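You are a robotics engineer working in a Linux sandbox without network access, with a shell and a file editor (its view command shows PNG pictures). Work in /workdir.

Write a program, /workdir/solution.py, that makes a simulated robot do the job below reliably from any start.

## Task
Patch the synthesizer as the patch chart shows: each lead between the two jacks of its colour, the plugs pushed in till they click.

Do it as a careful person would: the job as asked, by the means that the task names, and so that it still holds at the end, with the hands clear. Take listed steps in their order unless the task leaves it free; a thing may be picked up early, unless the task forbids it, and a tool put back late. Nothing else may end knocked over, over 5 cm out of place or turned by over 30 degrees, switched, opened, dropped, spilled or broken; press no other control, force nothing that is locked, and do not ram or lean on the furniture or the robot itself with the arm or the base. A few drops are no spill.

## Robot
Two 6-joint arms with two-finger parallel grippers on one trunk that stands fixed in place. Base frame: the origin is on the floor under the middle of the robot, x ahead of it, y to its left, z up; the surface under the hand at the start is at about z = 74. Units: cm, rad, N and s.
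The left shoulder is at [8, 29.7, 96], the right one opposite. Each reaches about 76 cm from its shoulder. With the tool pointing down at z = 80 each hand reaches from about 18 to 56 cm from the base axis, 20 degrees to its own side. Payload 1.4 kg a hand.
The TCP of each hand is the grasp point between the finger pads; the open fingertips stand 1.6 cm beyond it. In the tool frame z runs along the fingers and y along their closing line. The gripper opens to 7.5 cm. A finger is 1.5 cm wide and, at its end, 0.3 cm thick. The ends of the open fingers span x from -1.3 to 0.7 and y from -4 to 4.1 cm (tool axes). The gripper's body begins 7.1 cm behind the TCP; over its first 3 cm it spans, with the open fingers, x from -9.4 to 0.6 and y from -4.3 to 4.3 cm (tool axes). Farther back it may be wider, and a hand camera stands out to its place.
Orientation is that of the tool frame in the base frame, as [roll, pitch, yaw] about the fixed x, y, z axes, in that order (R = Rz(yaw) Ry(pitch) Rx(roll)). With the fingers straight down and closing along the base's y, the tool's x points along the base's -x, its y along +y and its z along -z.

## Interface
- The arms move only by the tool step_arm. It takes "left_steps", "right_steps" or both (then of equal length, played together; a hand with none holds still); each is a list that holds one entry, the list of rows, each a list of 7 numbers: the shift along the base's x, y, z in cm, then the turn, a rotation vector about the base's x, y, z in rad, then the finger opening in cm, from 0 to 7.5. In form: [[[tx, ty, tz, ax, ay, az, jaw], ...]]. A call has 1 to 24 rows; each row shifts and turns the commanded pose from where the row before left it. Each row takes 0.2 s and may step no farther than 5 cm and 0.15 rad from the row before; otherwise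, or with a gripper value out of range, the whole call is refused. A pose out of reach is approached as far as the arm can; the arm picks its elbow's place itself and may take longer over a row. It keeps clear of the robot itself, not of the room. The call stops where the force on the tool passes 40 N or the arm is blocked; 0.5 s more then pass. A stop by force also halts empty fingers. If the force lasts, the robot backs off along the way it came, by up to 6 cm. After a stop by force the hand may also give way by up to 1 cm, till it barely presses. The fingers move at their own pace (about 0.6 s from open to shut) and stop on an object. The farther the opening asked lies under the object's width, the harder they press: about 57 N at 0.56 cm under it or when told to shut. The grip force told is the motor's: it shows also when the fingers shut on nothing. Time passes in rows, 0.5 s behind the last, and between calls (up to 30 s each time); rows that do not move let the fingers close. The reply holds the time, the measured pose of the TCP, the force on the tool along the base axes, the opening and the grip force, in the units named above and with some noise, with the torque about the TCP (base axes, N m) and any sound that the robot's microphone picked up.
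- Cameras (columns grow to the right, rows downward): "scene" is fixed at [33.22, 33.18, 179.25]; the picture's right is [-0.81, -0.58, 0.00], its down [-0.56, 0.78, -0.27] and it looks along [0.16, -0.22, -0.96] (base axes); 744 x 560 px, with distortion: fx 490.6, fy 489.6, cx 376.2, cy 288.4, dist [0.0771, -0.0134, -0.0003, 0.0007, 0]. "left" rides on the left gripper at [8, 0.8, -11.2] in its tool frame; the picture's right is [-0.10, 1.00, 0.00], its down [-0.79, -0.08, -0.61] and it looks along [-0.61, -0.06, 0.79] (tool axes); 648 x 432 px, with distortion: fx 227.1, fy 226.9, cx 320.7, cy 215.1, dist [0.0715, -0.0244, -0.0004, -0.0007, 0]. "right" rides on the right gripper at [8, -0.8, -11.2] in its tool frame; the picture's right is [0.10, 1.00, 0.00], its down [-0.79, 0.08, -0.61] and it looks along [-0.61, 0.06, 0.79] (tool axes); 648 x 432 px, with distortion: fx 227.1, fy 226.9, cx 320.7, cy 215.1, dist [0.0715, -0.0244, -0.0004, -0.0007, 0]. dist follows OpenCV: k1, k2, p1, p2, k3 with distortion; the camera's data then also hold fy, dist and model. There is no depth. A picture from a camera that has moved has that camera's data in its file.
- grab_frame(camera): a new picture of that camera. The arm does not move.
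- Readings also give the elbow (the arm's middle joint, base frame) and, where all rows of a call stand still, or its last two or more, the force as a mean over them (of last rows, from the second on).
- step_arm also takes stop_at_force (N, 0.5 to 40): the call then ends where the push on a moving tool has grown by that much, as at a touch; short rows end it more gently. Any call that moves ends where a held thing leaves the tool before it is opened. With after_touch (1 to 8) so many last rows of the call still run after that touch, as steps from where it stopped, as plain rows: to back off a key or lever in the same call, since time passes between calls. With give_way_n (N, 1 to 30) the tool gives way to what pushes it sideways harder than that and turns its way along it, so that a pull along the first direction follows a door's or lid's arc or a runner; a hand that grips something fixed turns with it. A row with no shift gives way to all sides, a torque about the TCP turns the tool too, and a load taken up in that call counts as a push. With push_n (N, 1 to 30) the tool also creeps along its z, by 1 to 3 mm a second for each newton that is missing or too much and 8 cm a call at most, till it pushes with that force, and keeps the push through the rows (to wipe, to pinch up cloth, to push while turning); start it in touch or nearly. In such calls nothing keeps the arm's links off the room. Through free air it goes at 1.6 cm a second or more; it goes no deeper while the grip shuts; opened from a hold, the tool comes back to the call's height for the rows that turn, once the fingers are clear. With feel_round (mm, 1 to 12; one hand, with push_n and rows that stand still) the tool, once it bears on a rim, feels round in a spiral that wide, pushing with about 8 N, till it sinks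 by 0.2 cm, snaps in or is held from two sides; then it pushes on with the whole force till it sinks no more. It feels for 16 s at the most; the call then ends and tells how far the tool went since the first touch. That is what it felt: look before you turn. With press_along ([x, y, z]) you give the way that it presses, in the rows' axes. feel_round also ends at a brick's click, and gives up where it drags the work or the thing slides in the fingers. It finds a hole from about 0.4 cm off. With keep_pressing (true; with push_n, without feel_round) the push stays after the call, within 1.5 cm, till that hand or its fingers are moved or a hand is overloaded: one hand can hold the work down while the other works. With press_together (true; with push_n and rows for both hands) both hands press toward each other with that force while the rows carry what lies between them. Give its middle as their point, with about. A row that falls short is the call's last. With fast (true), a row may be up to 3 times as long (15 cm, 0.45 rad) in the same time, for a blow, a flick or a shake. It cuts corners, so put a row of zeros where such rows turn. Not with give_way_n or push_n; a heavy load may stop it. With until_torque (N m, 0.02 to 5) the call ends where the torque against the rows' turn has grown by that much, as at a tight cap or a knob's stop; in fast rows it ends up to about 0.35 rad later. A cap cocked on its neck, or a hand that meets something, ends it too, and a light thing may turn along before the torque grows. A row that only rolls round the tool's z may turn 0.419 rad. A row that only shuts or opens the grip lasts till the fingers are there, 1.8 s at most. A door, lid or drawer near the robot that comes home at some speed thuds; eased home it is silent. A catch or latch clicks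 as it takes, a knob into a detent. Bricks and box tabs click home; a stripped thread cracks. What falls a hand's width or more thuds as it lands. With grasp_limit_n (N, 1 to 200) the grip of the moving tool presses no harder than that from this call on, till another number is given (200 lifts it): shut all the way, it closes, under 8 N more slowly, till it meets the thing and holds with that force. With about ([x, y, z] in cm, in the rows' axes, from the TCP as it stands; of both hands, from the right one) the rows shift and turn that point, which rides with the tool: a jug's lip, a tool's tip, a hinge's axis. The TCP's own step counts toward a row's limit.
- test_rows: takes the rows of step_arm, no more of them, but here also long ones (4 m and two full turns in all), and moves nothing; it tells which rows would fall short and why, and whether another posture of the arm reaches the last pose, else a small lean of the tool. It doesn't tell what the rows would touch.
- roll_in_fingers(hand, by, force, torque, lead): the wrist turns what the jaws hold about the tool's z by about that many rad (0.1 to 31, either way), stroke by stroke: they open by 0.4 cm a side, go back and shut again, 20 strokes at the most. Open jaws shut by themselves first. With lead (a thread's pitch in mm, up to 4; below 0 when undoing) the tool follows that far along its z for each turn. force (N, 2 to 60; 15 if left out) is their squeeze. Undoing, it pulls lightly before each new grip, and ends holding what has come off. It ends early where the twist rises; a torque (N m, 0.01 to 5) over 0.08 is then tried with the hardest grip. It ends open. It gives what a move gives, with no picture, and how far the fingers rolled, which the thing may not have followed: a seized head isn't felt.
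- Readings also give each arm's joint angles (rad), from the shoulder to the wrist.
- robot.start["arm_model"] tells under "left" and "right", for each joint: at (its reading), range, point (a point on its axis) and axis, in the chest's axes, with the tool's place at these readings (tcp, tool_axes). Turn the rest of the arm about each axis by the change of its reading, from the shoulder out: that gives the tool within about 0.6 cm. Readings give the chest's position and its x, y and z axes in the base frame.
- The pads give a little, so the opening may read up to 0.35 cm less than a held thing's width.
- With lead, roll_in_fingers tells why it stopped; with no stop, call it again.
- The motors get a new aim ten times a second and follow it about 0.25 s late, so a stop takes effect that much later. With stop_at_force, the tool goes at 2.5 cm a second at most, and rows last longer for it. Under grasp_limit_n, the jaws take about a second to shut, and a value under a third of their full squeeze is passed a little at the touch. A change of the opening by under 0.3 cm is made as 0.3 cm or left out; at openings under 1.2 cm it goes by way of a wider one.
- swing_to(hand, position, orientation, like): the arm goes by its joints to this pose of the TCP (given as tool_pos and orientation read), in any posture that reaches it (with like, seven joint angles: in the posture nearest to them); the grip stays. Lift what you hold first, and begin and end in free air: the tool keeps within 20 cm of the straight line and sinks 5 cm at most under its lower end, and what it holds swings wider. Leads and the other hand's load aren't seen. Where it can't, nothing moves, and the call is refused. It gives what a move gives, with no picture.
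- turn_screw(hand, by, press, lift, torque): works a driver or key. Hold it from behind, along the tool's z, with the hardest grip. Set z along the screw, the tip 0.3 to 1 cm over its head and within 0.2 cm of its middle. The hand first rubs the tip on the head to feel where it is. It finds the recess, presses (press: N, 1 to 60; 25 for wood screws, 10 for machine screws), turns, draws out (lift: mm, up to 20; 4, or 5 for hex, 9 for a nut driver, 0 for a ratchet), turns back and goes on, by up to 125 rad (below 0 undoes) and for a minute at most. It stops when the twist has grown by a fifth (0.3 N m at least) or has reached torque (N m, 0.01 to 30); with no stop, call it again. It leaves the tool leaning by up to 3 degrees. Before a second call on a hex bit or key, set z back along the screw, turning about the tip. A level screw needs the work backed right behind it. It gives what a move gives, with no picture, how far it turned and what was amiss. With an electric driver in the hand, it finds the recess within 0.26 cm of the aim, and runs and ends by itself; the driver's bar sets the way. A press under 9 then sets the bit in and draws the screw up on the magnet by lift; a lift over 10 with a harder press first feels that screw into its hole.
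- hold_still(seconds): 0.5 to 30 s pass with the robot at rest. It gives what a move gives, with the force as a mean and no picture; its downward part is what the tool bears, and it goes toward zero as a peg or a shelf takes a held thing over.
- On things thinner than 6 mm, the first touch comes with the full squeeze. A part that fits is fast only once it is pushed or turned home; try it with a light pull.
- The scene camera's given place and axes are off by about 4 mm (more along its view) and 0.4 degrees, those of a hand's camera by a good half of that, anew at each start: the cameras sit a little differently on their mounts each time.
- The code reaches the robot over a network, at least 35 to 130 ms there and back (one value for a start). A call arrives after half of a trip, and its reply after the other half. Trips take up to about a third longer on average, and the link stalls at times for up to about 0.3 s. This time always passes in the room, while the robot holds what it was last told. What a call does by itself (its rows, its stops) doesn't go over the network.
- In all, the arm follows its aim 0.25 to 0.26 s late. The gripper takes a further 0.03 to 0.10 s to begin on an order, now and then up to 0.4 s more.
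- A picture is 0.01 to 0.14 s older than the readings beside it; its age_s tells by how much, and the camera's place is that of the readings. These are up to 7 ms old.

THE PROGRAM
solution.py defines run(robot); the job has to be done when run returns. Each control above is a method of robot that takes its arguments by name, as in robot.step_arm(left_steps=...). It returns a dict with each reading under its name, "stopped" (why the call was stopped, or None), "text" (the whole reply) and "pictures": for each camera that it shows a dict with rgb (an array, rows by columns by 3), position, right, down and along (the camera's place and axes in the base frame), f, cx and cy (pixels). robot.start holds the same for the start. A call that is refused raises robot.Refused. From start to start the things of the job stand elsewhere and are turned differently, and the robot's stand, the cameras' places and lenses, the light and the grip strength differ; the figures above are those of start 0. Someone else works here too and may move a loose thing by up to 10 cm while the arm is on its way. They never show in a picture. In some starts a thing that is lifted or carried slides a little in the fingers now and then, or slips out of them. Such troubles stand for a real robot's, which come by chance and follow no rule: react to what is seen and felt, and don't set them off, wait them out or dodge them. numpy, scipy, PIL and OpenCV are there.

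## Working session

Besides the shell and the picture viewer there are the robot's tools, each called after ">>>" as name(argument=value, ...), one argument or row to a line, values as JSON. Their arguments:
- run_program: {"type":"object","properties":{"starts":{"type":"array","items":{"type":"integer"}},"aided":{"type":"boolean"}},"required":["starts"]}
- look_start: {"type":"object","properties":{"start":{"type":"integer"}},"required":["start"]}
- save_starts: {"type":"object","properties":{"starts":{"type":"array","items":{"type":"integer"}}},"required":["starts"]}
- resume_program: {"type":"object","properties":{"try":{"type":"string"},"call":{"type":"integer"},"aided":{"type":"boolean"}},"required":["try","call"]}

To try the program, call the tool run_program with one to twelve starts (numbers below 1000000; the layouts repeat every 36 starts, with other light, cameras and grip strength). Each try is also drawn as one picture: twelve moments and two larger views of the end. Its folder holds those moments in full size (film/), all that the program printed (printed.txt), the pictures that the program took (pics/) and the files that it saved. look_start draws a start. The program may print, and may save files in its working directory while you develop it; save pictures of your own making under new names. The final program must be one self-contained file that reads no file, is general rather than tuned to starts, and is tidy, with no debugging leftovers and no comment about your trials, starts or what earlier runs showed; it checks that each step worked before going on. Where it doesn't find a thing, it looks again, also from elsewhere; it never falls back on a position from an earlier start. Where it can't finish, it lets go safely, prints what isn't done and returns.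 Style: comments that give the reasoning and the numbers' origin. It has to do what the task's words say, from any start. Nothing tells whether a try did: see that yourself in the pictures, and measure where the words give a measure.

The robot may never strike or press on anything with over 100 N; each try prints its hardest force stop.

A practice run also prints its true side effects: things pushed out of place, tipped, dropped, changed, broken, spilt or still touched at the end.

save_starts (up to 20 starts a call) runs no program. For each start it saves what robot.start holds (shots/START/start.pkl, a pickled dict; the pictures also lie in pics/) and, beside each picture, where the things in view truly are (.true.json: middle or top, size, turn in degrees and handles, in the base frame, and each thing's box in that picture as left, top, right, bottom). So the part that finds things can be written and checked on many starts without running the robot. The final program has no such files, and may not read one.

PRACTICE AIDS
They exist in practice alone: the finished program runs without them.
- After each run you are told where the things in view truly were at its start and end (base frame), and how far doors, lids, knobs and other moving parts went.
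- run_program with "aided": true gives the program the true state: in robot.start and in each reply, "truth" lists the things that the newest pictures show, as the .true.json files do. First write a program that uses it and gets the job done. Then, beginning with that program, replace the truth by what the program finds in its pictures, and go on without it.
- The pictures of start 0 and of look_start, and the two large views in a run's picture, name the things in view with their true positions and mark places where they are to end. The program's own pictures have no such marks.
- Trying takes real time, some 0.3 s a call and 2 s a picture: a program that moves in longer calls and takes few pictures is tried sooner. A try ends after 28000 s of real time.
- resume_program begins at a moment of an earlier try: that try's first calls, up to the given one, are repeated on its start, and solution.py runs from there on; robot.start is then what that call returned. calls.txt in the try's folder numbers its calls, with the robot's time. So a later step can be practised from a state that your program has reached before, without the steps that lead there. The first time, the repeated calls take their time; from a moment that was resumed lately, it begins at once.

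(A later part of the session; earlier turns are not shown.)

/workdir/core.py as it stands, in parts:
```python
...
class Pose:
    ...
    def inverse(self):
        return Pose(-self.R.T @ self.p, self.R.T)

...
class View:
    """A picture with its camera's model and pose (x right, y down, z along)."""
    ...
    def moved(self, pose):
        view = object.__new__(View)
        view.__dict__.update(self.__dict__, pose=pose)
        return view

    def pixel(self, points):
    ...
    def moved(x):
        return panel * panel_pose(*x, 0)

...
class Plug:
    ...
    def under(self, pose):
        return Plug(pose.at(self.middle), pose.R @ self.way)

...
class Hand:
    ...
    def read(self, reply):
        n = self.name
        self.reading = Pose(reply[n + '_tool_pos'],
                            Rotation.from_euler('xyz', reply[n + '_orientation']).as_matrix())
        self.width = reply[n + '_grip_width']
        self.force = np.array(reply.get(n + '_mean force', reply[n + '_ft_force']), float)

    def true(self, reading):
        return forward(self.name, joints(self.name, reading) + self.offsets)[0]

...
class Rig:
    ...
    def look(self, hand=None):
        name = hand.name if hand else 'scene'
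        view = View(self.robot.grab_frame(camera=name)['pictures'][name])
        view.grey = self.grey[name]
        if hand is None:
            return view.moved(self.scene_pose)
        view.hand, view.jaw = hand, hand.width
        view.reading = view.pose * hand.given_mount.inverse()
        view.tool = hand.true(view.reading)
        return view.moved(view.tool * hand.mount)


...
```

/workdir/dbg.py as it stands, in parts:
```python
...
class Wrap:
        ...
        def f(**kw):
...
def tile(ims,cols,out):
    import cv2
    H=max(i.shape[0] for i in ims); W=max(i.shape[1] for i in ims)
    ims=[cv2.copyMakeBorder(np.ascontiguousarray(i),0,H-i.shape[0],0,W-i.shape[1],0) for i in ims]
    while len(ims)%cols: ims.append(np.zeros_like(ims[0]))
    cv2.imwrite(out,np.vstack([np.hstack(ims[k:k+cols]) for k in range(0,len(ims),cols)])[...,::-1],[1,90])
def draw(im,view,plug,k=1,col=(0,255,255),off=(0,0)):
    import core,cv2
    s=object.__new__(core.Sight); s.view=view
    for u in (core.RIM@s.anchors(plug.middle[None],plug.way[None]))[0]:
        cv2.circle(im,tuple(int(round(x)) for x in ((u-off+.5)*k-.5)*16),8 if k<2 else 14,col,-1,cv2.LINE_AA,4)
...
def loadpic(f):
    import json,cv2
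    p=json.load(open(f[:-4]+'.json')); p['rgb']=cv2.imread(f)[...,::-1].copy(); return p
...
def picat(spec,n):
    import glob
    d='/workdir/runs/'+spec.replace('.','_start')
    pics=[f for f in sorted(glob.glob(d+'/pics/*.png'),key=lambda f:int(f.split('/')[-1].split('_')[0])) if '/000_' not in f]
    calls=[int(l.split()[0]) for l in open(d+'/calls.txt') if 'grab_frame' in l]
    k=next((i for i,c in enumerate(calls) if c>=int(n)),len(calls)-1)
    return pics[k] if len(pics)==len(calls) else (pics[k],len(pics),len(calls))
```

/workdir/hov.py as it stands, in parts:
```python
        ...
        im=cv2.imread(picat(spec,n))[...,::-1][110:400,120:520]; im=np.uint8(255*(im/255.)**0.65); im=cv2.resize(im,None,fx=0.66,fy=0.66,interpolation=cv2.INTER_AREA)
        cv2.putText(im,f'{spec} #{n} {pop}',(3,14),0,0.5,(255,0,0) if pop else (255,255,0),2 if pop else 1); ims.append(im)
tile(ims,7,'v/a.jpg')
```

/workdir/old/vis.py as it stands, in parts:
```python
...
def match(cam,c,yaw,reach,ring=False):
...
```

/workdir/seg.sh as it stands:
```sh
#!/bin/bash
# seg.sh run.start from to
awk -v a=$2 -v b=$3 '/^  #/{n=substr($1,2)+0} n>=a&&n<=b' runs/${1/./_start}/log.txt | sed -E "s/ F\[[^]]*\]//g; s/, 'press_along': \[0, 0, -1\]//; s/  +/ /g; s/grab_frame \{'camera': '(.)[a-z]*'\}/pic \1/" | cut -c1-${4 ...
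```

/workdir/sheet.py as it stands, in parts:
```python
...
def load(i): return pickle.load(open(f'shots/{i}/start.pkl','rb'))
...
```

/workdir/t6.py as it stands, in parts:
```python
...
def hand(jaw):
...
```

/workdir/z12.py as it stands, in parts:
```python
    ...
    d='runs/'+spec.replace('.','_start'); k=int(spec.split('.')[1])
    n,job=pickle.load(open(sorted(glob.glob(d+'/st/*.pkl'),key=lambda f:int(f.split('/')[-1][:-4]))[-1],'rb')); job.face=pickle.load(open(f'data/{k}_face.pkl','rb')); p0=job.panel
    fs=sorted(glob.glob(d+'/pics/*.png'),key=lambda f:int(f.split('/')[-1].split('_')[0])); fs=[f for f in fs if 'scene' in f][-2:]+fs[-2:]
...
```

```bash
cd /workdir && cat > w2.py <<'E'
import sys,glob,re,numpy as np
for spec in sys.argv[1:]:
    d='runs/'+spec.replace('.','_start'); s=''
    for l in open(d+'/log.txt'):
        l=re.sub(r' +',' ',l.strip()).replace('[ ','[').replace(' ]',']')
        if l.startswith('STATE') and 'barrel' in l: p=l.split(); s+=f"\n{spec} #{p[2]} {p[1][:3]}{1 if 'pin' in l[12:] else 2}{'l' if 'left'+chr(39)+', '+chr(39)+'barrel' in l else 'r'} "
        if l.startswith('push '): s+=l.split()[2]+' '
        if l.startswith('PECK'): s+=('S' if 'snap' in l else '')+re.findall(r'\[[^\]]*\]',l)[0]+' | '
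    print(s)
E
python3 w2.py 030.37 030.44 030.48 030.45 | cut -c1-260; grep -l feel_round runs/*/log.txt runs/*/calls.txt | head
```

```text
030.37 #69 gre2r 
030.37 #81 gre1r 2.23 3.36 3.72 S[-0.4 0.06 -3.07] | 
030.37 #106 gre2r 2.03 3.47 S[-0.34 0.03 -2.96] | 
030.37 #170 ora2r 
030.37 #182 ora1r 0.33 [0.06 -0.16 0.3] | 2.15 3.61 S[-0.19 0.06 -3.13] | 
030.37 #214 ora2r 2.23 3.59 S[-0.07 0.05 -3.04] | 
030.37 #266 red2r 
030.37 #279 red1r 0.38 [-0.08 -0.15 0.25] | 2.11 3.6 S[-0.21 0. -3.2] | 
030.37 #310 red2r 0.36 [0.09 -0.13 0.18] | 2.14 3.61 S[-0.1 0.07 -3.07] | 
030.37 #366 blu2r 
030.37 #385 blu2r 
030.37 #397 blu1r 0.43 [0.06 -0.04 0.16] | 0.49 [-0.02 0.03 0.15] | 2.06 3.72 S[-0.17 -0.02 -3.19] | 
030.37 #436 blu2r 0.58 [-0.06 -0. -0.13] | 0.38 [-0.04 0.07 0.08] | 2.13 3.52 S[-0.33 -0.05 -3.12] | 
030.37 #499 whi2r 
030.37 #512 whi1r 0.53 [-0.08 -0.09 0.22] | 2.15 3.61 S[-0.06 0.04 -3.11] | 
030.37 #543 whi2r 0.68 [0.03 -0.02 0.09] | 2.2 3.56 S[-0.19 0.07 -3.11] | 
030.37 #599 yel2r 
030.37 #612 yel1r 0.52 [-0.17 -0.04 0.19] | 0.58 [0.05 -0.01 0.03] | 2.12 3.58 S[-0.19 -0.02 -3.04] | 
030.37 #651 yel2r 2.32 3.71 S[-0.05 0.03 -3.13] | 
030.37 #702 pur2r 
030.37 #715 pur1r 0.48 [-0.11 -0.09 0.16] | 2.24 3.69 S[-0.21 0. -3.17] | 
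030.37 #747 pur2r 0.73 [-0.25 -0.11 0.12] | 0.73 [0.28 0.17 -0.09] | 1.74 2.22 2.59 [-0.27 -0.04 -2.15] | 
030.37 #818 pin2r 
030.37 #833 pin1r 0.42 [-0.03 0.03 0.16] | 0.47 [0.01 -0.02 0.07] | 2.22 2.8 4.02 S[-0.27 0.02 -3.39] | 
030.37 #873 pin2r 0.62 [-0.12 -0.17 0.05] | 0.54 [-0.03 0.2 0.11] | 2.11 3.7 S[-0.1 0. -3.11] | 

030.44 #70 gre2r 
030.44 #83 gre1r 1.8 2.54 3.65 S[-0.38 0.04 -3.14] | 
030.44 #109 gre2r 2.21 3.73 S[-0.02 0.08 -3.21] | 
030.44 #173 ora2r 
030.44 #188 ora1r 2.13 3.72 S[-0.19 0.02 -3.21] | 
030.44 #211 ora2r 0.62 [-0.14 -0.12 -0.02] | 2.08 3.15 3.8 S[-0.02 -0.04 -3.36] | 
030.44 #267 red2r 
030.44 #280 red1r 0.79 [0. -0.02 -0.] | 2.06 2.95 3.79 S[-0.3 -0.04 -3.32] | 
030.44 #312 red2r 2.09 3.77 S[0.01 0.01 -3.2] | 
030.44 #364 blu2r 
030.44 #376 blu1r 0.4 [0.07 -0.03 0.16] | 2.04 3.84 S[-0.17 0.06 -3.19] | 
030.44 #408 blu2r 2.17 2.63 4.02 S[0.1 0.06 -3.5] | 
030.44 #457 whi2r 
030.44 #469 whi1r 0.21 [-0.16 -0.06 0.45] | 2.28 3.82 S[-0.09 0.05 -3.27] | 
030.44 #501 whi2r 2.32 3.87 S[0.05 0.04 -3.28] | 
030.44 #549 yel2l 
030.44 #562 yel1l 2.26 3.82 S[-0.07 -0.08 -3.3] | 
030.44 #587 yel2l 2.19 3.89 S[-0.05 -0.2 -3.26] | 
030.44 #653 pur2r 
030.44 #666 pur1r 0.89 [-0.02 -0.06 -0.15] | 1.98 3.52 S[-0.34 0.03 -3.05] | 
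030.44 #698 pur2r 2.11 3.8 S[0. -0.04 -3.19] | 
030.44 #749 pin2r 
030.44 #762 pin1r 0.46 [-0.09 -0.11 0.05] | 0.45 [-0.16 0.07 0.17] | 2.25 3.86 S[-0.04 -0.16 -3.32] | 
030.44 #801 pin2r 1.92 2.53 3.99 S[0.21 0.07 -3.41] | 

030.48 #69 gre2r 
030.48 #82 gre1r 0.27 [-0.15 -0.03 0.41] | 2.15 2.9 3.79 S[-0.22 0.07 -3.29] | 
030.48 #114 gre2r 0.81 [-0.09 -0.02 -0.21] | 0.34 [-0.04 0. 0.27] | 2.21 3.7 S[-0.18 0.08 -3.25] | 
030.48 #192 ora2r 
030.48 #205 ora1r 0.43 [-0.05 -0.02 0.19] | 2.13 3.14 3.7 S[-0.22 0.02 -3.29] | 
030.48 #238 ora2r 2.11 3.54 S[-0.23 0.08 -3.09] | 
030.48 #286 red2r 
030.48 #299 red1r 0.22 [-0.12 -0.09 0.3] | 2.06 2.67 3.0 [-0.03 0.06 -1.92] | 
030.48 #340 red2r 0.52 [-0.22 -0.26 0.08] | 0.79 [0.27 0.16 -0.07] | 0.64 [-0.54 0.07 0.05] | 0.55 [0.4 0.05 0.05] | 2.11 2.84 3.93 S[-0.06 0.14 -3.38] | 
030.48 #420 blu2r 
030.48 #433 blu1r 0.37 [-0.04 -0.07 0.39] | 0.83 [-0.06 -0.16 0.03] | 2.15 3.77 S[-0.01 0.03 -3.32] | 
030.48 #472 blu2r 0.58 [0.03 0.04 0.07] | 2.26 3.75 S[-0.2 -0.01 -3.17] | 
030.48 #529 whi2r 
030.48 #542 whi1r 0.26 [-0.02 -0.01 0.39] | 1.75 2.28 2.55 [0.08 0.06 -1.61] | 
030.48 #583 whi2r 0.64 [-0.02 -0.06 0.04] | 0.67 [0.13 0.02 0.03] | 2.26 3.08 4.05 S[-0.14 0.11 -3.39] | 
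030.48 #651 yel2r 
030.48 #666 yel1r 0.34 [-0.06 -0.01 0.4] | 1.94 2.47 2.75 [-0.04 0.02 -1.82] | 
030.48 #706 yel2r 0.79 [0. -0.01 -0.14] | 0.76 [-0.09 0.04 0.02] | 2.15 3.14 3.82 S[-0.24 0.06 -3.32] | 
030.48 #793 pur2r 
030.48 #808 pur1r 0.42 [-0.28 -0.2 0.36] | 0.78 [0.12 0.1 -0.18] | 2.01 3.49 S[-0.22 0.12 -3.17] | 
030.48 #847 pur2r 0.81 [0.26 0.06 -0.12] | 0.95 [0.03 0.05 -0.03] | 0.89 [-0.14 0.04 0.12] | 0.62 [0.17 -0.04 0.03] | 0.64 [-0.05 0.2 0.08] | 0.94 [0.34 -0.59 -0.01] | 0.92 [-0.6 0.32 0.06] | 0.78 [0.31 0.03 0.1] | 
030.48 #908 pur2r 1.82 2.64 3.51 [0.15 0.01 -2.6] | 
030.48 #939 pur2r 0.7 [0.23 -0. -0.09] | 0.83 [-0.1 0.05 -0.13] | 1.54 3.08 3.47 [0.05 -0.02 -2.64] | 
030.48 #996 pur2r 
030.48 #1004 pur2r 
030.48 #1019 pur1r 2.32 3.77 S[-0.02 0.1 -3.31] | 
030.48 #1044 pur2r 2.02 3.58 S[-0.2 -0.07 -3.07] | 
030.48 #1094 pin2r 
030.48 #1107 pin1r 0.72 [-0.01 -0.09 0.24] | 0.82 [-0.07 0. 0.08] | 0.76 [-0.12 0.1 -0.08] | 0.78 [0.08 -0.06 0.16] | 0.96 [0.07 0.2 -0.08] | 0.89 [-0.07 -0.32 0.13] | 0.79 [-0.46 0.15 -0.06] | 0.76 [0.57 0.04 0.05] | 
030.48 #1170 pin1r 
030.48 #1170 end1r 

030.45 #68 gre2r 
030.45 #80 gre1r 2.27 4.19 S[0.1 -0.02 -3.45] | 
030.45 #105 gre2r 2.23 3.7 S[-0.19 0.03 -3.19] | 
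030.45 #153 ora2l 
030.45 #166 ora1l 2.05 2.69 3.46 [0.12 -0.08 -2.62] | 
030.45 #196 ora2l 2.23 3.72 S[0.06 -0.09 -3.23] | 
030.45 #261 red2l 
030.45 #274 red1l 2.16 3.69 S[0.01 0.01 -3.24] | 
030.45 #298 red2l 2.33 3.76 S[0.05 -0.03 -3.21] | 
030.45 #348 blu2l 
030.45 #361 blu1l 2.19 3.75 S[0.02 -0.03 -3.24] | 
030.45 #385 blu2l 2.06 3.62 S[0.07 -0.09 -3.15] | 
030.45 #435 whi2l 
030.45 #450 whi1l 0.74 [0. 0.1 0.01] | 1.82 2.45 3.98 S[-0.06 -0.01 -3.46] | 
030.45 #483 whi2l 2.19 2.76 3.43 [0.03 -0.06 -2.52] | 
030.45 #542 yel2l 
030.45 #555 yel1l 2.16 3.78 S[-0.02 -0.01 -3.29] | 
030.45 #580 yel2l 2.25 3.69 S[-0.01 -0.03 -3.18] | 
030.45 #631 pur2l 
030.45 #644 pur1l 2.19 3.87 S[0.1 -0.05 -3.35] | 
030.45 #669 pur2l 2.26 3.44 3.67 [0.14 -0.17 -2.89] | 
030.45 #727 pin2r 
030.45 #740 pin1r 2.37 2.95 3.94 S[-0.07 0.05 -3.33] | 
030.45 #766 pin2r 0.69 [0.34 0.05 -0.16] | 0.75 [0.01 -0.03 -0.17] | 0.43 [-0.09 -0.08 0.3] | 0.8 [0.24 -0.11 -0.] | 0.58 [-0.23 0.35 0.13] | 1.83 2.66 3.06 [0.11 -0.08 -2.47] | 
runs/016_start0/log.txt
runs/020_start0/log.txt
runs/021_start0/log.txt
runs/022_start0/log.txt
runs/022_start2/log.txt
runs/022_start3/log.txt
runs/022_start4/log.txt
runs/022_start6/log.txt
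runs/022_start7/log.txt
runs/023_start6/log.txt
```

```bash
cd /workdir && ./seg.sh 030.37 385 462 150; ls runs/030_start37/z | sed -n 1,400p | tr '\n' ' ' | cut -c1-100; cat z5.py
```

```text
 #385 622.5 l:[44.42, -4.81, 111.78] w5.0 
STATE blue 385 [('left', None), ('right', 'barrel')] t 622.5 real 2083
 #386 626.8 l:[31.93, -2.03, 117.88] w5.0 r:[45.86, -4.13, 143.94] w1.26 
 #387 pic l
 #388 629.4 l:[41.62, 6.56, 118.25] w5.0 
 #389 pic l
locate 1.22 [ 45.89 -8.85 115.22] [ 0.47 0.17 -0.86]
 #390 631.9 l:[49.11, 1.71, 117.68] w5.0 
 #391 pic l
 #392 pic l
 #393 pic l
locate 1.16 [ 45.52 -9.04 115.22] [ 0.47 0.17 -0.86]
locate 1.17 [ 45.52 -9.02 115.22] [ 0.47 0.17 -0.86]
locate 1.16 [ 45.52 -9.03 115.22] [ 0.47 0.17 -0.86]
swing 0.007378353721649324
 #394 634.6 l:[43.19, -2.28, 113.36] w5.0 
 #395 pic l
locate 1.08 [ 45.62 -8.37 115.04] [ 0.46 0.2 -0.86]
moved [-0.1 -0.07 -0.57] lean 113.88318681395586
 #396 636.8 l:[46.68, -7.4, 113.54] w5.0 
 #397 638.2 l:[46.77, -7.48, 113.55] w0.51 
caught 0.51
STATE blue 397 [('left', 'pin'), ('right', 'barrel')] t 638.2 real 2148
 #398 641.0 l:[34.71, 0.28, 99.67] w0.51 r:[38.51, -11.75, 124.04] w1.26 
 #399 642.8 l:[30.18, 5.41, 90.23] w0.51 r:[40.24, -10.94, 103.3] w1.26 
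 #400 644.5 l:[27.9, 8.56, 89.69] w0.51 r:[41.62, -10.13, 93.29] w1.26 
 #401 pic r
synth [23, 23] 0.3
 #402 646.5 r:[41.62, -10.06, 88.45] w1.26 
 #403 pic r
drift 22 [-0.19 0.11 -0.1 ]
slide 1.03 [ 0.24 -0.1 0.18]
 #404 647.8 r:[41.67, -10.37, 86.51] w1.26 
 #405 pic r
drift 19 [-0.18 0.11 -0.09]
 #406 649.0 r:[41.83, -10.28, 84.96] w1.26 
 #407 651.1 r:[41.84, -10.3, 84.53] w1.26 {'push_n': 10} 
push 10 0.43
 #408 pic r
drift 20 [-0.15 0.14 0.04]
PECK (0, 0) [ 0.06 -0.04 0.16] last error [ 0.05 0.04 -1.52]
 #409 652.5 r:[41.83, -10.11, 88.52] w1.26 
 #410 pic r
drift 23 [-0.15 0.01 -0.15]
slide 1.08 [-0.19 0.01 -0.13]
 #411 654.0 r:[41.43, -10.34, 86.76] w1.26 
 #412 pic r
drift 21 [-0.16 0.07 -0.07]
 #413 655.3 r:[41.5, -10.38, 84.96] w1.26 
 #414 657.3 r:[41.49, -10.4, 84.47] w1.26 {'push_n': 10} 
push 10 0.49
 #415 pic r
drift 21 [-0.12 0.11 0.04]
PECK (0, 0) [-0.02 0.03 0.15] last error [-0.05 -0.05 -1.82]
 #416 658.8 r:[41.5, -10.48, 88.54] w1.26 
 #417 pic r
drift 24 [-0.24 0.16 -0.16]
slide 1.09 [ 0.05 -0. 0.04]
 #418 660.1 r:[41.26, -10.64, 86.98] w1.26 
 #419 pic r
drift 22 [-0.2 0.15 -0.06]
 #420 661.4 r:[41.16, -10.7, 85.18] w1.26 
 #421 663.4 r:[41.28, -10.57, 83.1] w1.26 {'push_n': 10} 
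push 10 2.06
 #422 665.4 r:[41.29, -10.58, 81.43] w1.26 {'push_n': 20} {'heard': 'snap'}
push 20 3.72
PECK snap (-0.2, 0) [-0.17 -0.02 -3.19]
 #423 666.9 r:[41.33, -10.54, 81.62] w1.26 {'push_n': 1} 
 #424 668.1 r:[41.46, -10.53, 81.66] w2.75 
 #425 670.3 r:[41.01, -10.8, 97.58] w2.75 
STATE blue 425 [('left', 'pin'), ('right', None)] t 670.3 real 2339
 #426 673.0 r:[31.72, -11.81, 107.21] w3.37 
 #427 677.1 l:[45.86, -6.66, 98.0] w0.51 
 #428 pic r
in holder 1.3 1 [-3.31 0.36 2.24] [-3.83 0. 1.74] [ 0.93 0.02 -0.37] [ 0.91 0. -0.41]
 #429 679.1 r:[43.38, -9.32, 106.71] w3.37 
 #430 pic r
in holder 1.25 1 [-3.62 0.02 2.18] [-3.83 0. 1.74] [ 0.92 0.02 -0.39] [ 0.91 0. -0.41]
 #431 681.0 r:[42.7, -9.89, 102.22] w3.37 
 #432 681.9 r:[42.39, -10.11, 102.03] w3.37 
 #433 682.7 r:[42.36, -10.2, 102.11] w3.37 
 #434 683.9 r:[42.34, -10.16, 102.1] w1.26 
taken 1.26 [1.7 0.02 4.91] [ 0.42 -0. 0.91] [1.73 0. 4.89]
 #435 685.2 l:[45.93, -6.68, 98.25] w3.03 
 #436 686.6 l:[43.04, 0.6, 98.14] w3.03 
STATE blue 436 [('left', None), ('right', 'barrel')] t 686.6 real 2401
 #437 690.9 l:[34.12, 34.2, 107.19] w3.03 r:[41.7, -23.21, 93.22] w1.26 
 #438 pic r
synth [32, 32] 0.34
 #439 692.8 r:[41.63, -23.17, 88.13] w1.26 
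 #440 pic r
drift 30 [0.06 0.14 0.11]
slide 1.08 [0.05 0.04 0.03]
 #441 694.3 r:[41.33, -23.7, 86.25] w1.26 
 #442 pic r
drift 29 [0.1 0.18 0.07]
 #443 695.6 r:[41.33, -23.59, 84.49] w1.26 
 #444 697.6 r:[41.25, -23.64, 83.91] w1.26 {'push_n': 10} 
push 10 0.58
 #445 pic r
drift 25 [0.16 0.18 0.15]
PECK (0, 0) [-0.06 -0. -0.13] last error [-0.06 0.02 -1.64]
 #446 699.1 r:[41.55, -23.45, 88.15] w1.26 
 #447 pic r
drift 28 [0.07 0.02 0.02]
slide 1.09 [ 0.04 -0.06 0.03]
 #448 700.6 r:[41.7, -23.34, 86.26] w1.26 
 #449 pic r
drift 30 [0.12 0.03 0.12]
 #450 701.9 r:[41.52, -23.45, 84.38] w1.26 
 #451 704.0 r:[41.41, -23.51, 84.0] w1.26 {'push_n': 10} 
push 10 0.38
 #452 pic r
drift 24 [0.16 0.21 0.17]
PECK (0, 0) [-0.04 0.07 0.08] last error [-0.23 -0.04 -1.73]
 #453 705.5 r:[41.5, -23.41, 88.22] w1.26 
 #454 pic r
drift 29 [0.07 0.07 0.06]
slide 1.07 [-0.05 0.01 -0.04]
 #455 707.0 r:[41.2, -23.54, 86.24] w1.26 
 #456 pic r
drift 28 [0.09 0.15 0.07]
 #457 708.2 r:[41.19, -23.66, 84.46] w1.26 
 #458 710.2 r:[41.14, -23.65, 82.31] w1.26 {'push_n': 10} 
push 10 2.13
 #459 712.3 r:[41.1, -23.69, 80.91] w1.26 {'push_n': 20} {'heard': 'snap'}
push 20 3.52
PECK snap (-0.2, 0) [-0.33 -0.05 -3.12]
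 #460 713.7 r:[41.18, -23.64, 81.21] w1.26 {'push_n': 1} 
 #461 715.0 r:[41.26, -23.68, 81.33] w2.75 
 #462 717.2 r:[41.22, -23.77, 97.45] w2.75 
STATE white 462 [('left', None), ('right', None)] t 717.2 real 2566
0049_001.jpg 0049_002.jpg 0053_003.jpg 0053_004.jpg 0053_005.jpg 0055_006.jpg 0055_007.jpg 0062_008.
# face templates from the surveys of run 018
from dbg import *
from core import *
import glob
class H(Hand):
    def __init__(s,n,k):
        s.name=n; s.offsets,s.mount=pickle.load(open(f'/workdir/cal{k}.pkl','rb'))[1][n]
        st=pickle.load(open(f'/workdir/shots/{k}/start.pkl','rb')); s.read(st); s.given_mount=s.reading.inverse()*View(st['pictures'][n]).pose
def mkview(f,k,hands={},greys={}):
    n=f.split('_')[-1][:-4]; v=View(loadpic(f)); cal=pickle.load(open(f'/workdir/cal{k}.pkl','rb'))
    if (k,n) not in greys: greys[k,n]=table_chroma(getview(f'/workdir/data/{k}_{n if n=="scene" else n+"0"}.view'),cal[0])
    v.grey=greys[k,n]
    if n=='scene': return v.moved(cal[2])
    h=hands.setdefault((k,n),H(n,k)); v.hand=h; v.jaw=1.3; v.reading=v.pose*h.given_mount.inverse(); v.tool=h.true(v.reading)
    return v.moved(v.tool*h.mount)
if __name__=='__main__':
  ims=[]
  for k in range(12):
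    panel=pickle.load(open(f'cal{k}.pkl','rb'))[0]; D=[]; N=[]
    for f in sorted(glob.glob(f'runs/018_start{k}/pics/*t.png'))[2:14]:
        v=mkview(f,k); seen=fit_panel(v,panel,(2,0.1)); N.append(len(seen[1]) if seen else 0)
        if seen and len(seen[1])>=8: D.append(panel_detail(seen[0],panel))
    face=np.median(D,0).astype(np.float32); save(face,f'data/{k}_face.pkl'); print(k,N)
    ims.append(np.uint8(np.clip(face*150+110,0,255))[...,None].repeat(3,2))
  tile(ims,4,'v/a.jpg')
```

```bash
cd /workdir && cat > w3.py <<'E'
# rebuild views of a run from its job pickles
from dbg import *
from core import *
import glob,re,cv2
def jobat(spec,n):
    d='/workdir/runs/'+spec.replace('.','_start')
    ks=sorted(int(os.path.basename(f)[:-4]) for f in glob.glob(d+'/st/*.pkl'))
    k=max([k for k in ks if k<=int(n)] or ks[:1]); return pickle.load(open(f'{d}/st/{k}.pkl','rb'))[1]
def viewat(spec,n,job=None):
    job=job or jobat(spec,n); f=picat(spec,n); name=f.split('_')[-1][:-4]; v=View(loadpic(f)); v.grey=job.rig.grey[name]
    if name=='scene': return job,v.moved(job.rig.scene_pose)
    h=job.rig.hands[name]; v.hand=h; v.jaw=h.width; v.reading=v.pose*h.given_mount.inverse(); v.tool=h.true(v.reading)
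    return job,v.moved(v.tool*h.mount)
def crop(v,centre,half,k,gamma=0.7):
    c=np.clip(v.pixel(centre),half,np.array(v.rgb.shape[1::-1])-half).astype(int)-half
    im=cv2.resize(v.rgb[c[1]:c[1]+2*half,c[0]:c[0]+2*half],None,fx=k,fy=k,interpolation=cv2.INTER_CUBIC)
    return np.uint8(255*(im/255.)**gamma),c
if __name__=='__main__':
    ims=[]
    for a in sys.argv[1:]:
        spec,ns=a.split(':')
        for n in ns.split(','):
            job,v=viewat(spec,n); p=v.hand.plug.under(v.tool)
            im,c=crop(v,p.middle+2*p.way,40,5); draw(im,v,p,5,(0,255,255),c); cv2.putText(im,f'{spec} #{n}',(3,14),0,0.5,(255,255,0),1); ims.append(im)
    tile(ims,4,'v/a.jpg')
E
python3 w3.py 030.37:401,403,405,408,410,412,415,417,438,440,442,445
```

```text
(no output)
```

View /workdir/v/a.jpg

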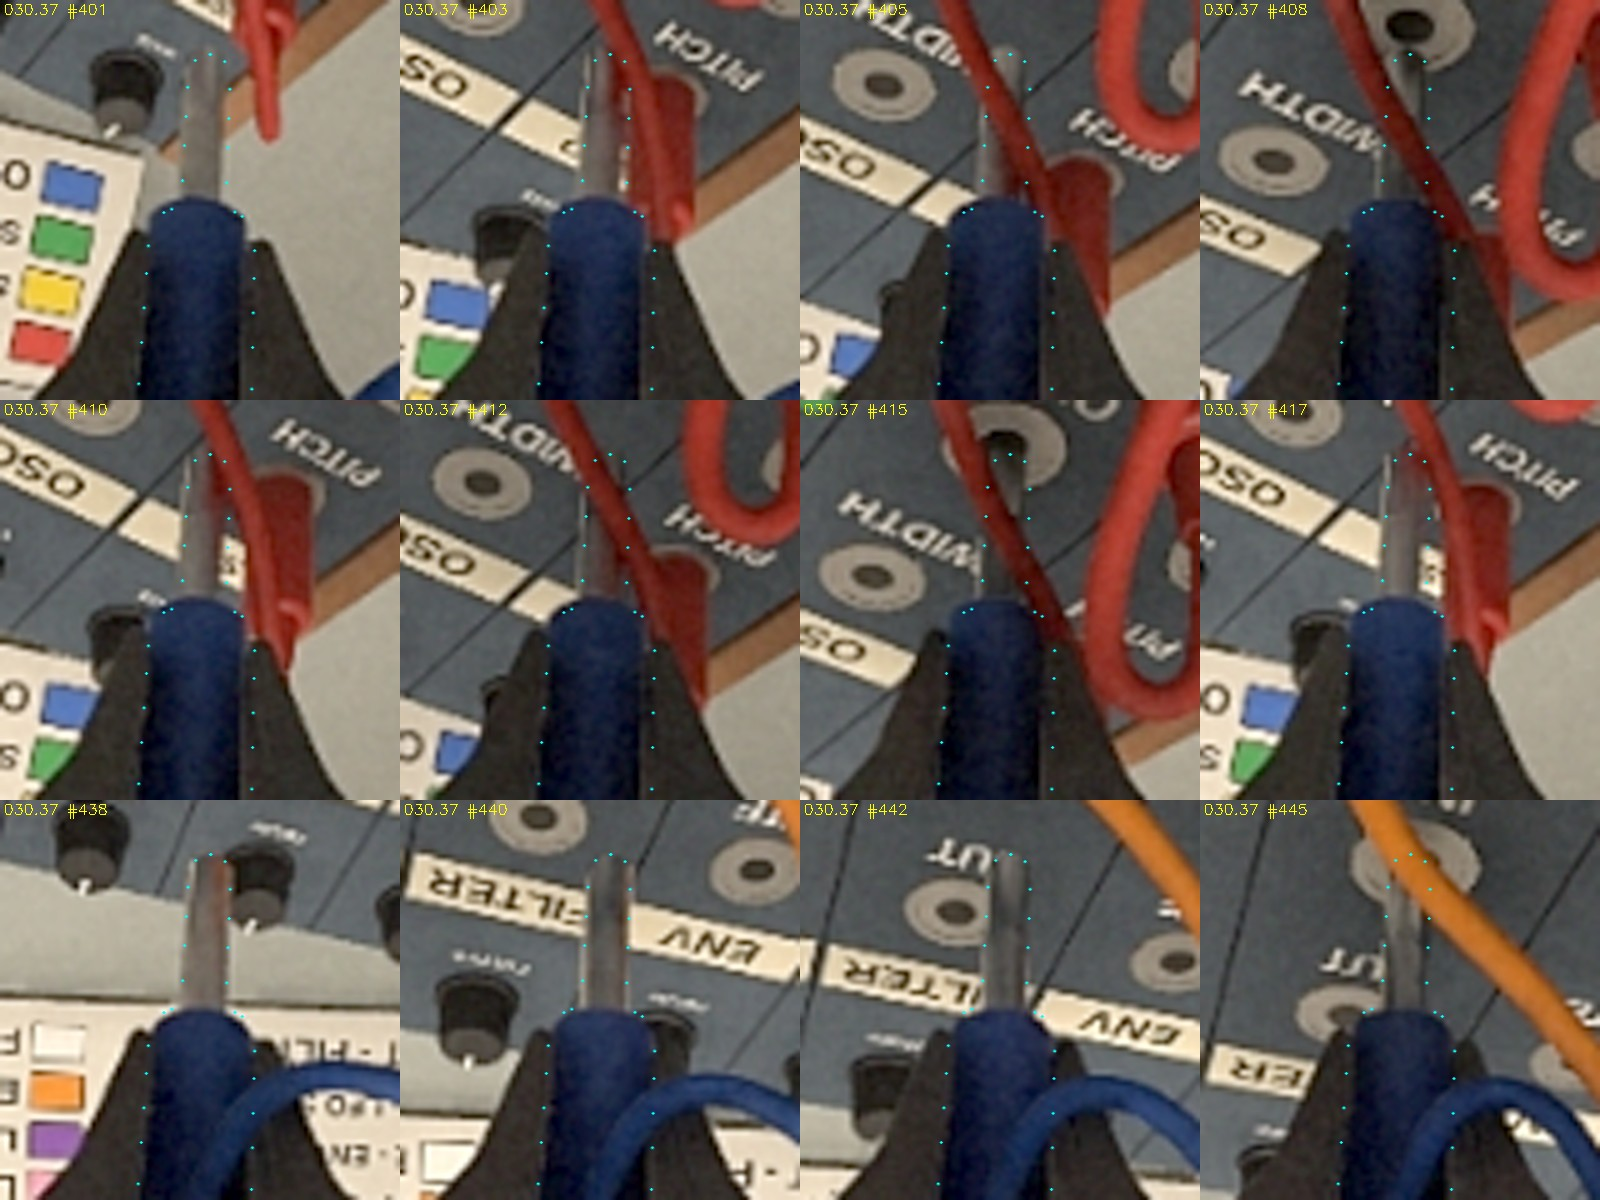

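```bash
cd /workdir && cat > w4.py <<'E'
# touch pictures of long peck series
from w3 import *
ims=[]
for a in sys.argv[1:]:
    spec,n0=a.split(':'); L=open('runs/'+spec.replace('.','_start')+'/log.txt').read().split('\n'); n=0; ns=[]; on=False
    for l in L:
        m=re.match(r'  #(\d+)',l)
        if m:
            n=int(m.group(1))
            if 'grab_frame' in l: last=n
        if l.startswith('STATE'):
            on=l.split()[2]==n0
        if on and l.startswith('synth'): ns.append((last,''))
        if on and l.startswith('PECK') and 'snap' not in l: ns.append((last,re.sub(' +',' ',re.findall(r'\[[^\]]*\]',l)[0])))
    row=[]
    for n,t in ns[:8]:
        job,v=viewat(spec,n); p=v.hand.plug.under(v.tool)
        im,c=crop(v,p.middle+3*p.way,40,3); im=im[:,15:-15].copy(); draw(im,v,p,3,(0,255,255),c+[5,0]); cv2.putText(im,f'{spec} #{n}',(3,14),0,0.45,(255,255,0),1); cv2.putText(im,t,(3,230),0,0.45,(255,255,0),1); row.append(im)
    ims+=row+[np.zeros_like(row[0])]*(8-len(row))
tile(ims,8,'v/a.jpg')
E
python3 w2.py 030.39 030.40 030.42 030.43 030.46 030.47 | grep -E '(\|.*){3}|1\.[0-9]+ .*\] \| $' | grep -v -E '^[^|]*S\[[^|]*\| $' | cut -c1-250
```

```text
030.39 #83 gre1r 0.47 [-0.14 -0.16 0.25] | 0.9 [0.08 0.16 -0.07] | 2.12 3.62 S[-0.2 0.01 -3.16] | 
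030.39 #499 whi2r 0.57 [0.19 -0.07 -0.03] | 0.6 [0.09 0.08 -0.13] | 1.94 3.43 S[-0.39 -0.02 -2.93] | 
030.39 #674 pur1r 1.85 2.47 3.23 [-0.16 -0.01 -2.36] | 
030.39 #778 pin1r 0.66 [-0.12 -0.04 0.05] | 0.78 [0.07 -0.12 0.14] | 2.09 2.99 3.96 [0.04 0.02 -2.77] | 
030.39 #850 pin2r 0.83 [0.07 -0.05 -0.22] | 0.63 [-0.02 -0.04 0.03] | 0.96 [-0.14 0.08 -0.19] | 0.4 [0.09 -0.12 0.37] | 1.01 [0.27 0.34 -0.21] | 0.79 [-0.5 -0.42 0.6] | 2.27 3.32 4.38 [-0.05 -0.08 -2.66] | 
030.39 #920 pin2r 0.78 [-0. 0.06 -0.12] | 0.61 [-0.11 -0.04 0.03] | 0.81 [-0.19 -0.01 -0.22] | 0.52 [0.24 -0.07 0.18] | 0.53 [-0.04 0.27 0.14] | 0.69 [0.01 -0.26 0.05] | 0.64 [-0.48 0.02 0.02] | 0.7 [0.53 0.04 -0.01] | 
030.40 #106 gre2r 1.86 2.34 2.92 [-0.03 0.1 -2.15] | 
030.40 #457 blu2l 0.77 [0.17 0.11 -0.13] | 0.77 [-0.01 -0.02 -0.05] | 0.58 [-0.17 0.03 0.11] | 0.66 [0.18 -0.09 -0.05] | 0.68 [0.11 0.31 -0.01] | 0.86 [0. -0.32 -0.12] | 0.76 [-0.52 0.1 -0.14] | 0.62 [0.38 -0.04 0.09] | 
030.40 #518 blu2l 0.76 [0.03 0.04 -0.04] | 0.73 [0.1 -0.01 0.05] | 0.85 [-0.12 0.12 -0.12] | 0.57 [0.07 -0.07 0.07] | 0.75 [0.04 0.2 0.03] | 0.85 [0. -0.22 -0.16] | 0.54 [-0.42 0.09 0.17] | 0.73 [0.58 -0.07 -0.02] | 
030.40 #584 blu2l 0.89 [0.12 0.02 -0.21] | 0.53 [0.05 0.03 0.23] | 1.98 2.47 3.74 [0.18 -0.17 -2.79] | 
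030.40 #659 blu1l 1.22 [0.38 0.05 -0.27] | 2.41 4.04 S[-0.29 -0.16 -3.3] | 
030.40 #773 whi1r 0.58 [-0.18 -0.04 0.07] | 0.62 [-0.15 -0.07 -0.02] | 0.73 [-0.12 -0.01 0.02] | 0.53 [0.19 0.01 0.1] | 0.68 [-0.04 0.29 -0.02] | 0.71 [0.1 -0.3 -0.01] | 2.12 3.67 S[-0.2 -0.05 -3.2] | 
030.42 #233 ora2l 1.99 2.68 3.58 [-0.26 -0.06 -2.57] | 
030.42 #305 red1r 1.68 2.42 2.64 [-0.15 0.02 -1.57] | 
030.42 #490 whi1r 0.66 [-0.07 -0.05 -0.12] | 0.6 [-0.15 -0.04 0.01] | 0.68 [-0.21 0.03 -0.04] | 0.6 [0.29 0.02 0.01] | 0.66 [0.02 0.26 0.02] | 0.69 [-0.06 -0.31 0.01] | 2.24 3.41 3.9 S[-0.56 -0.03 -3.33] | 
030.42 #558 whi2r 1.92 2.53 2.72 [-0.23 0.05 -1.81] | 
030.42 #715 pur1l 1.9 2.6 2.93 [-0.09 0.01 -1.96] | 
030.42 #816 pin1r 0.81 [-0.03 0.02 0.08] | 0.87 [-0.18 0.02 -0.11] | 0.7 [-0.2 -0.02 0.08] | 0.88 [0.2 -0.01 0.03] | 0.72 [0.01 0.21 -0.04] | 0.88 [0.08 -0.14 0.08] | 1.81 2.38 3.02 [-0.08 0.04 -1.94] | 
030.42 #892 pin2r 0.78 [-0.02 0.06 -0.11] | 0.6 [0.01 -0.04 0.12] | 2.15 2.9 3.82 [-0.1 -0.02 -2.68] | 
030.43 #408 blu2l 1.98 3.12 3.3 [-0.03 -0.04 -2.6] | 
030.43 #538 whi2r 1.2 [-0.05 -0.08 -0.7] | 0.69 [0.02 0.05 -0.01] | 0.64 [-0.22 -0.05 -0.12] | 0.51 [0.12 0.03 0.12] | 0.74 [-0. 0.21 -0.01] | 0.57 [0.05 -0.21 0.] | 1.72 1.99 2.35 [-0.42 0. -1.3] | 
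030.46 #93 gre1r 1.93 2.42 2.78 [-0.25 0.03 -1.76] | 
030.46 #251 ora2r 1.95 2.39 2.92 [-0.07 0.05 -2.07] | 
030.46 #333 red1r 0.5 [-0.17 0.08 0.06] | 0.6 [0.06 0.05 0.13] | 2.32 3.79 S[-0.15 -0.02 -3.19] | 
030.46 #372 red2r 0.31 [-0.07 -0.16 0.3] | 1.98 3.4 S[0.07 0.04 -3.07] | 
030.46 #468 blu2l 0.78 [-0.09 0.13 -0.11] | 1.85 2.47 2.69 [0.04 -0.13 -1.6] | 
030.46 #503 blu2l 0.68 [0.47 0.13 0.01] | 0.77 [0.59 -0.15 -0.07] | 1.1 [0.11 0.14 -0.43] | 1.21 [0.13 -0.16 -0.5] | 1.48 4.53 
030.47 #83 gre1r 0.99 [0.03 0. -0.05] | 0.56 [-0.07 -0.01 -0.05] | 2.5 4.13 S[-0.29 -0.1 -3.3] | 
030.47 #121 gre2r 0.64 [-0.17 -0.03 0.06] | 0.56 [0.09 0.01 0.16] | 0.57 [-0.46 0.05 0.08] | 0.73 [0.28 0.03 -0.11] | 0.76 [0.1 0.11 -0.05] | 0.54 [0.14 -0.22 0.11] | 0.6 [-0.63 0.08 0.04] | 0.73 [0.72 -0.07 0.03] | 
030.47 #182 gre2r 0.82 [-0.08 -0.01 -0.08] | 0.65 [-0.02 0.08 0.12] | 2.26 2.82 3.95 S[-0.1 0.04 -3.36] | 
030.47 #477 blu2l 0.89 [-0.05 0.26 -0.18] | 0.76 [0.04 -0.42 0.02] | 2.2 3.76 S[-0.08 -0.03 -3.26] | 
030.47 #587 whi2r 1.26 1.43 [0.02 -0.02 -0.58] | 0.75 [-0.1 -0.02 -0.09] | 1.09 [-0.26 0. -0.83] | 0.11 [0.6 0.12 0.87] | 1.46 1.66 1.85 [-0.2 -0.01 -1.07] | 0.03 [0.23 -0.2 1.1] | 0.66 [-0.66 0.05 -0.01] | 0.58 [0.41 0.02 0.04] | 
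030.47 #651 whi2r 0.52 [-0.09 0.02 0.05] | 0.59 [0.08 -0.03 0.08] | 1.56 2.1 2.33 [-0.06 0.05 -1.53] | 
030.47 #935 pin1l 0.99 [0.13 0.07 -0.27] | 0.83 [-0.09 0.02 -0.] | 2.08 3.46 3.77 S[-0.45 -0. -3.26] | 
```

```bash
cd /workdir && python3 w4.py 030.39:850 030.39:920 030.40:457 030.40:518 030.47:121 030.48:1107
```

```text
Traceback (most recent call last):
  File "/workdir/w4.py", line 17, in <module>
    job,v=viewat(spec,n); p=v.hand.plug.under(v.tool)
                            ^^^^^^^^^^^^^^^^^
AttributeError: 'NoneType' object has no attribute 'under'
```

View /workdir/v/a.jpg

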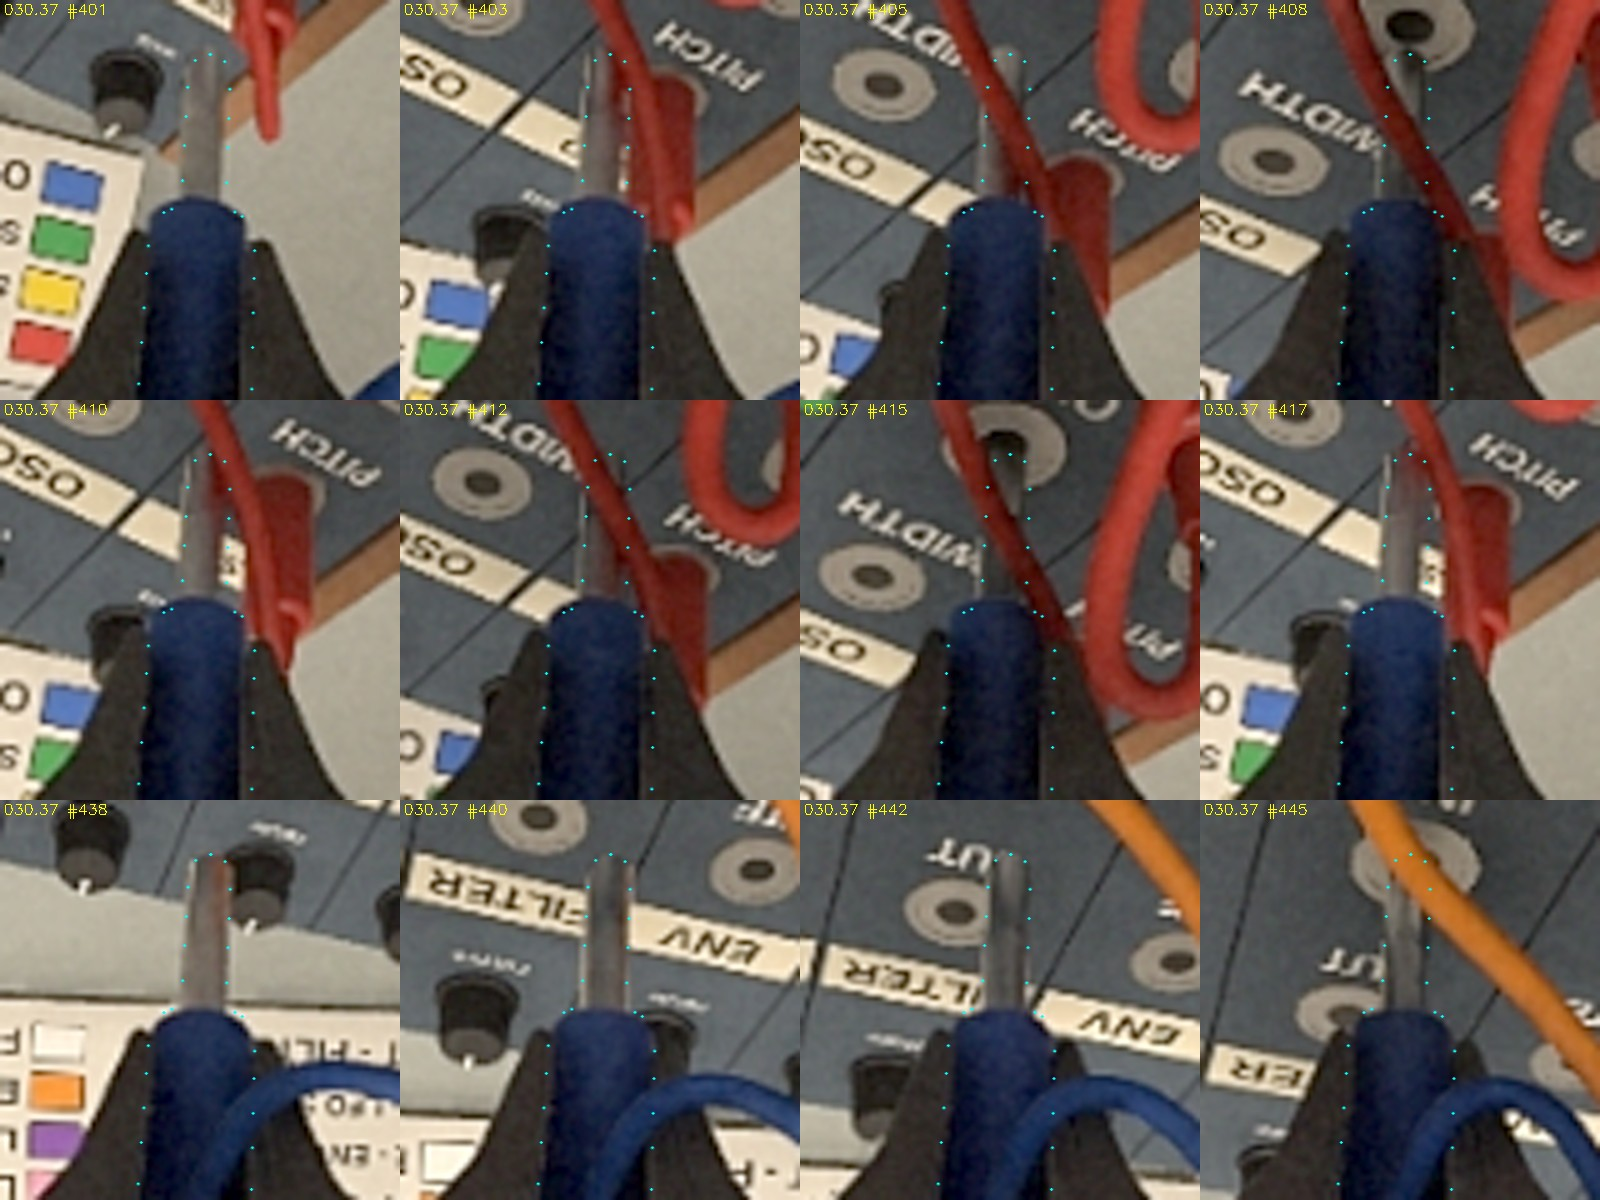

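```bash
cd /workdir && sed -i "s/job,v=viewat(spec,n); p=v.hand.plug.under(v.tool)/job,v=viewat(spec,n)\n        if not (v.hand and v.hand.plug): continue\n        p=v.hand.plug.under(v.tool)/; s/for n,t in ns\[:8\]:/for n,t in ns[:8]:/" w4.py && python3 w4.py 030.39:850 030.39:920 030.40:457 030.40:518 030.47:121 030.48:1107 && echo ok
```

```text
ok
```

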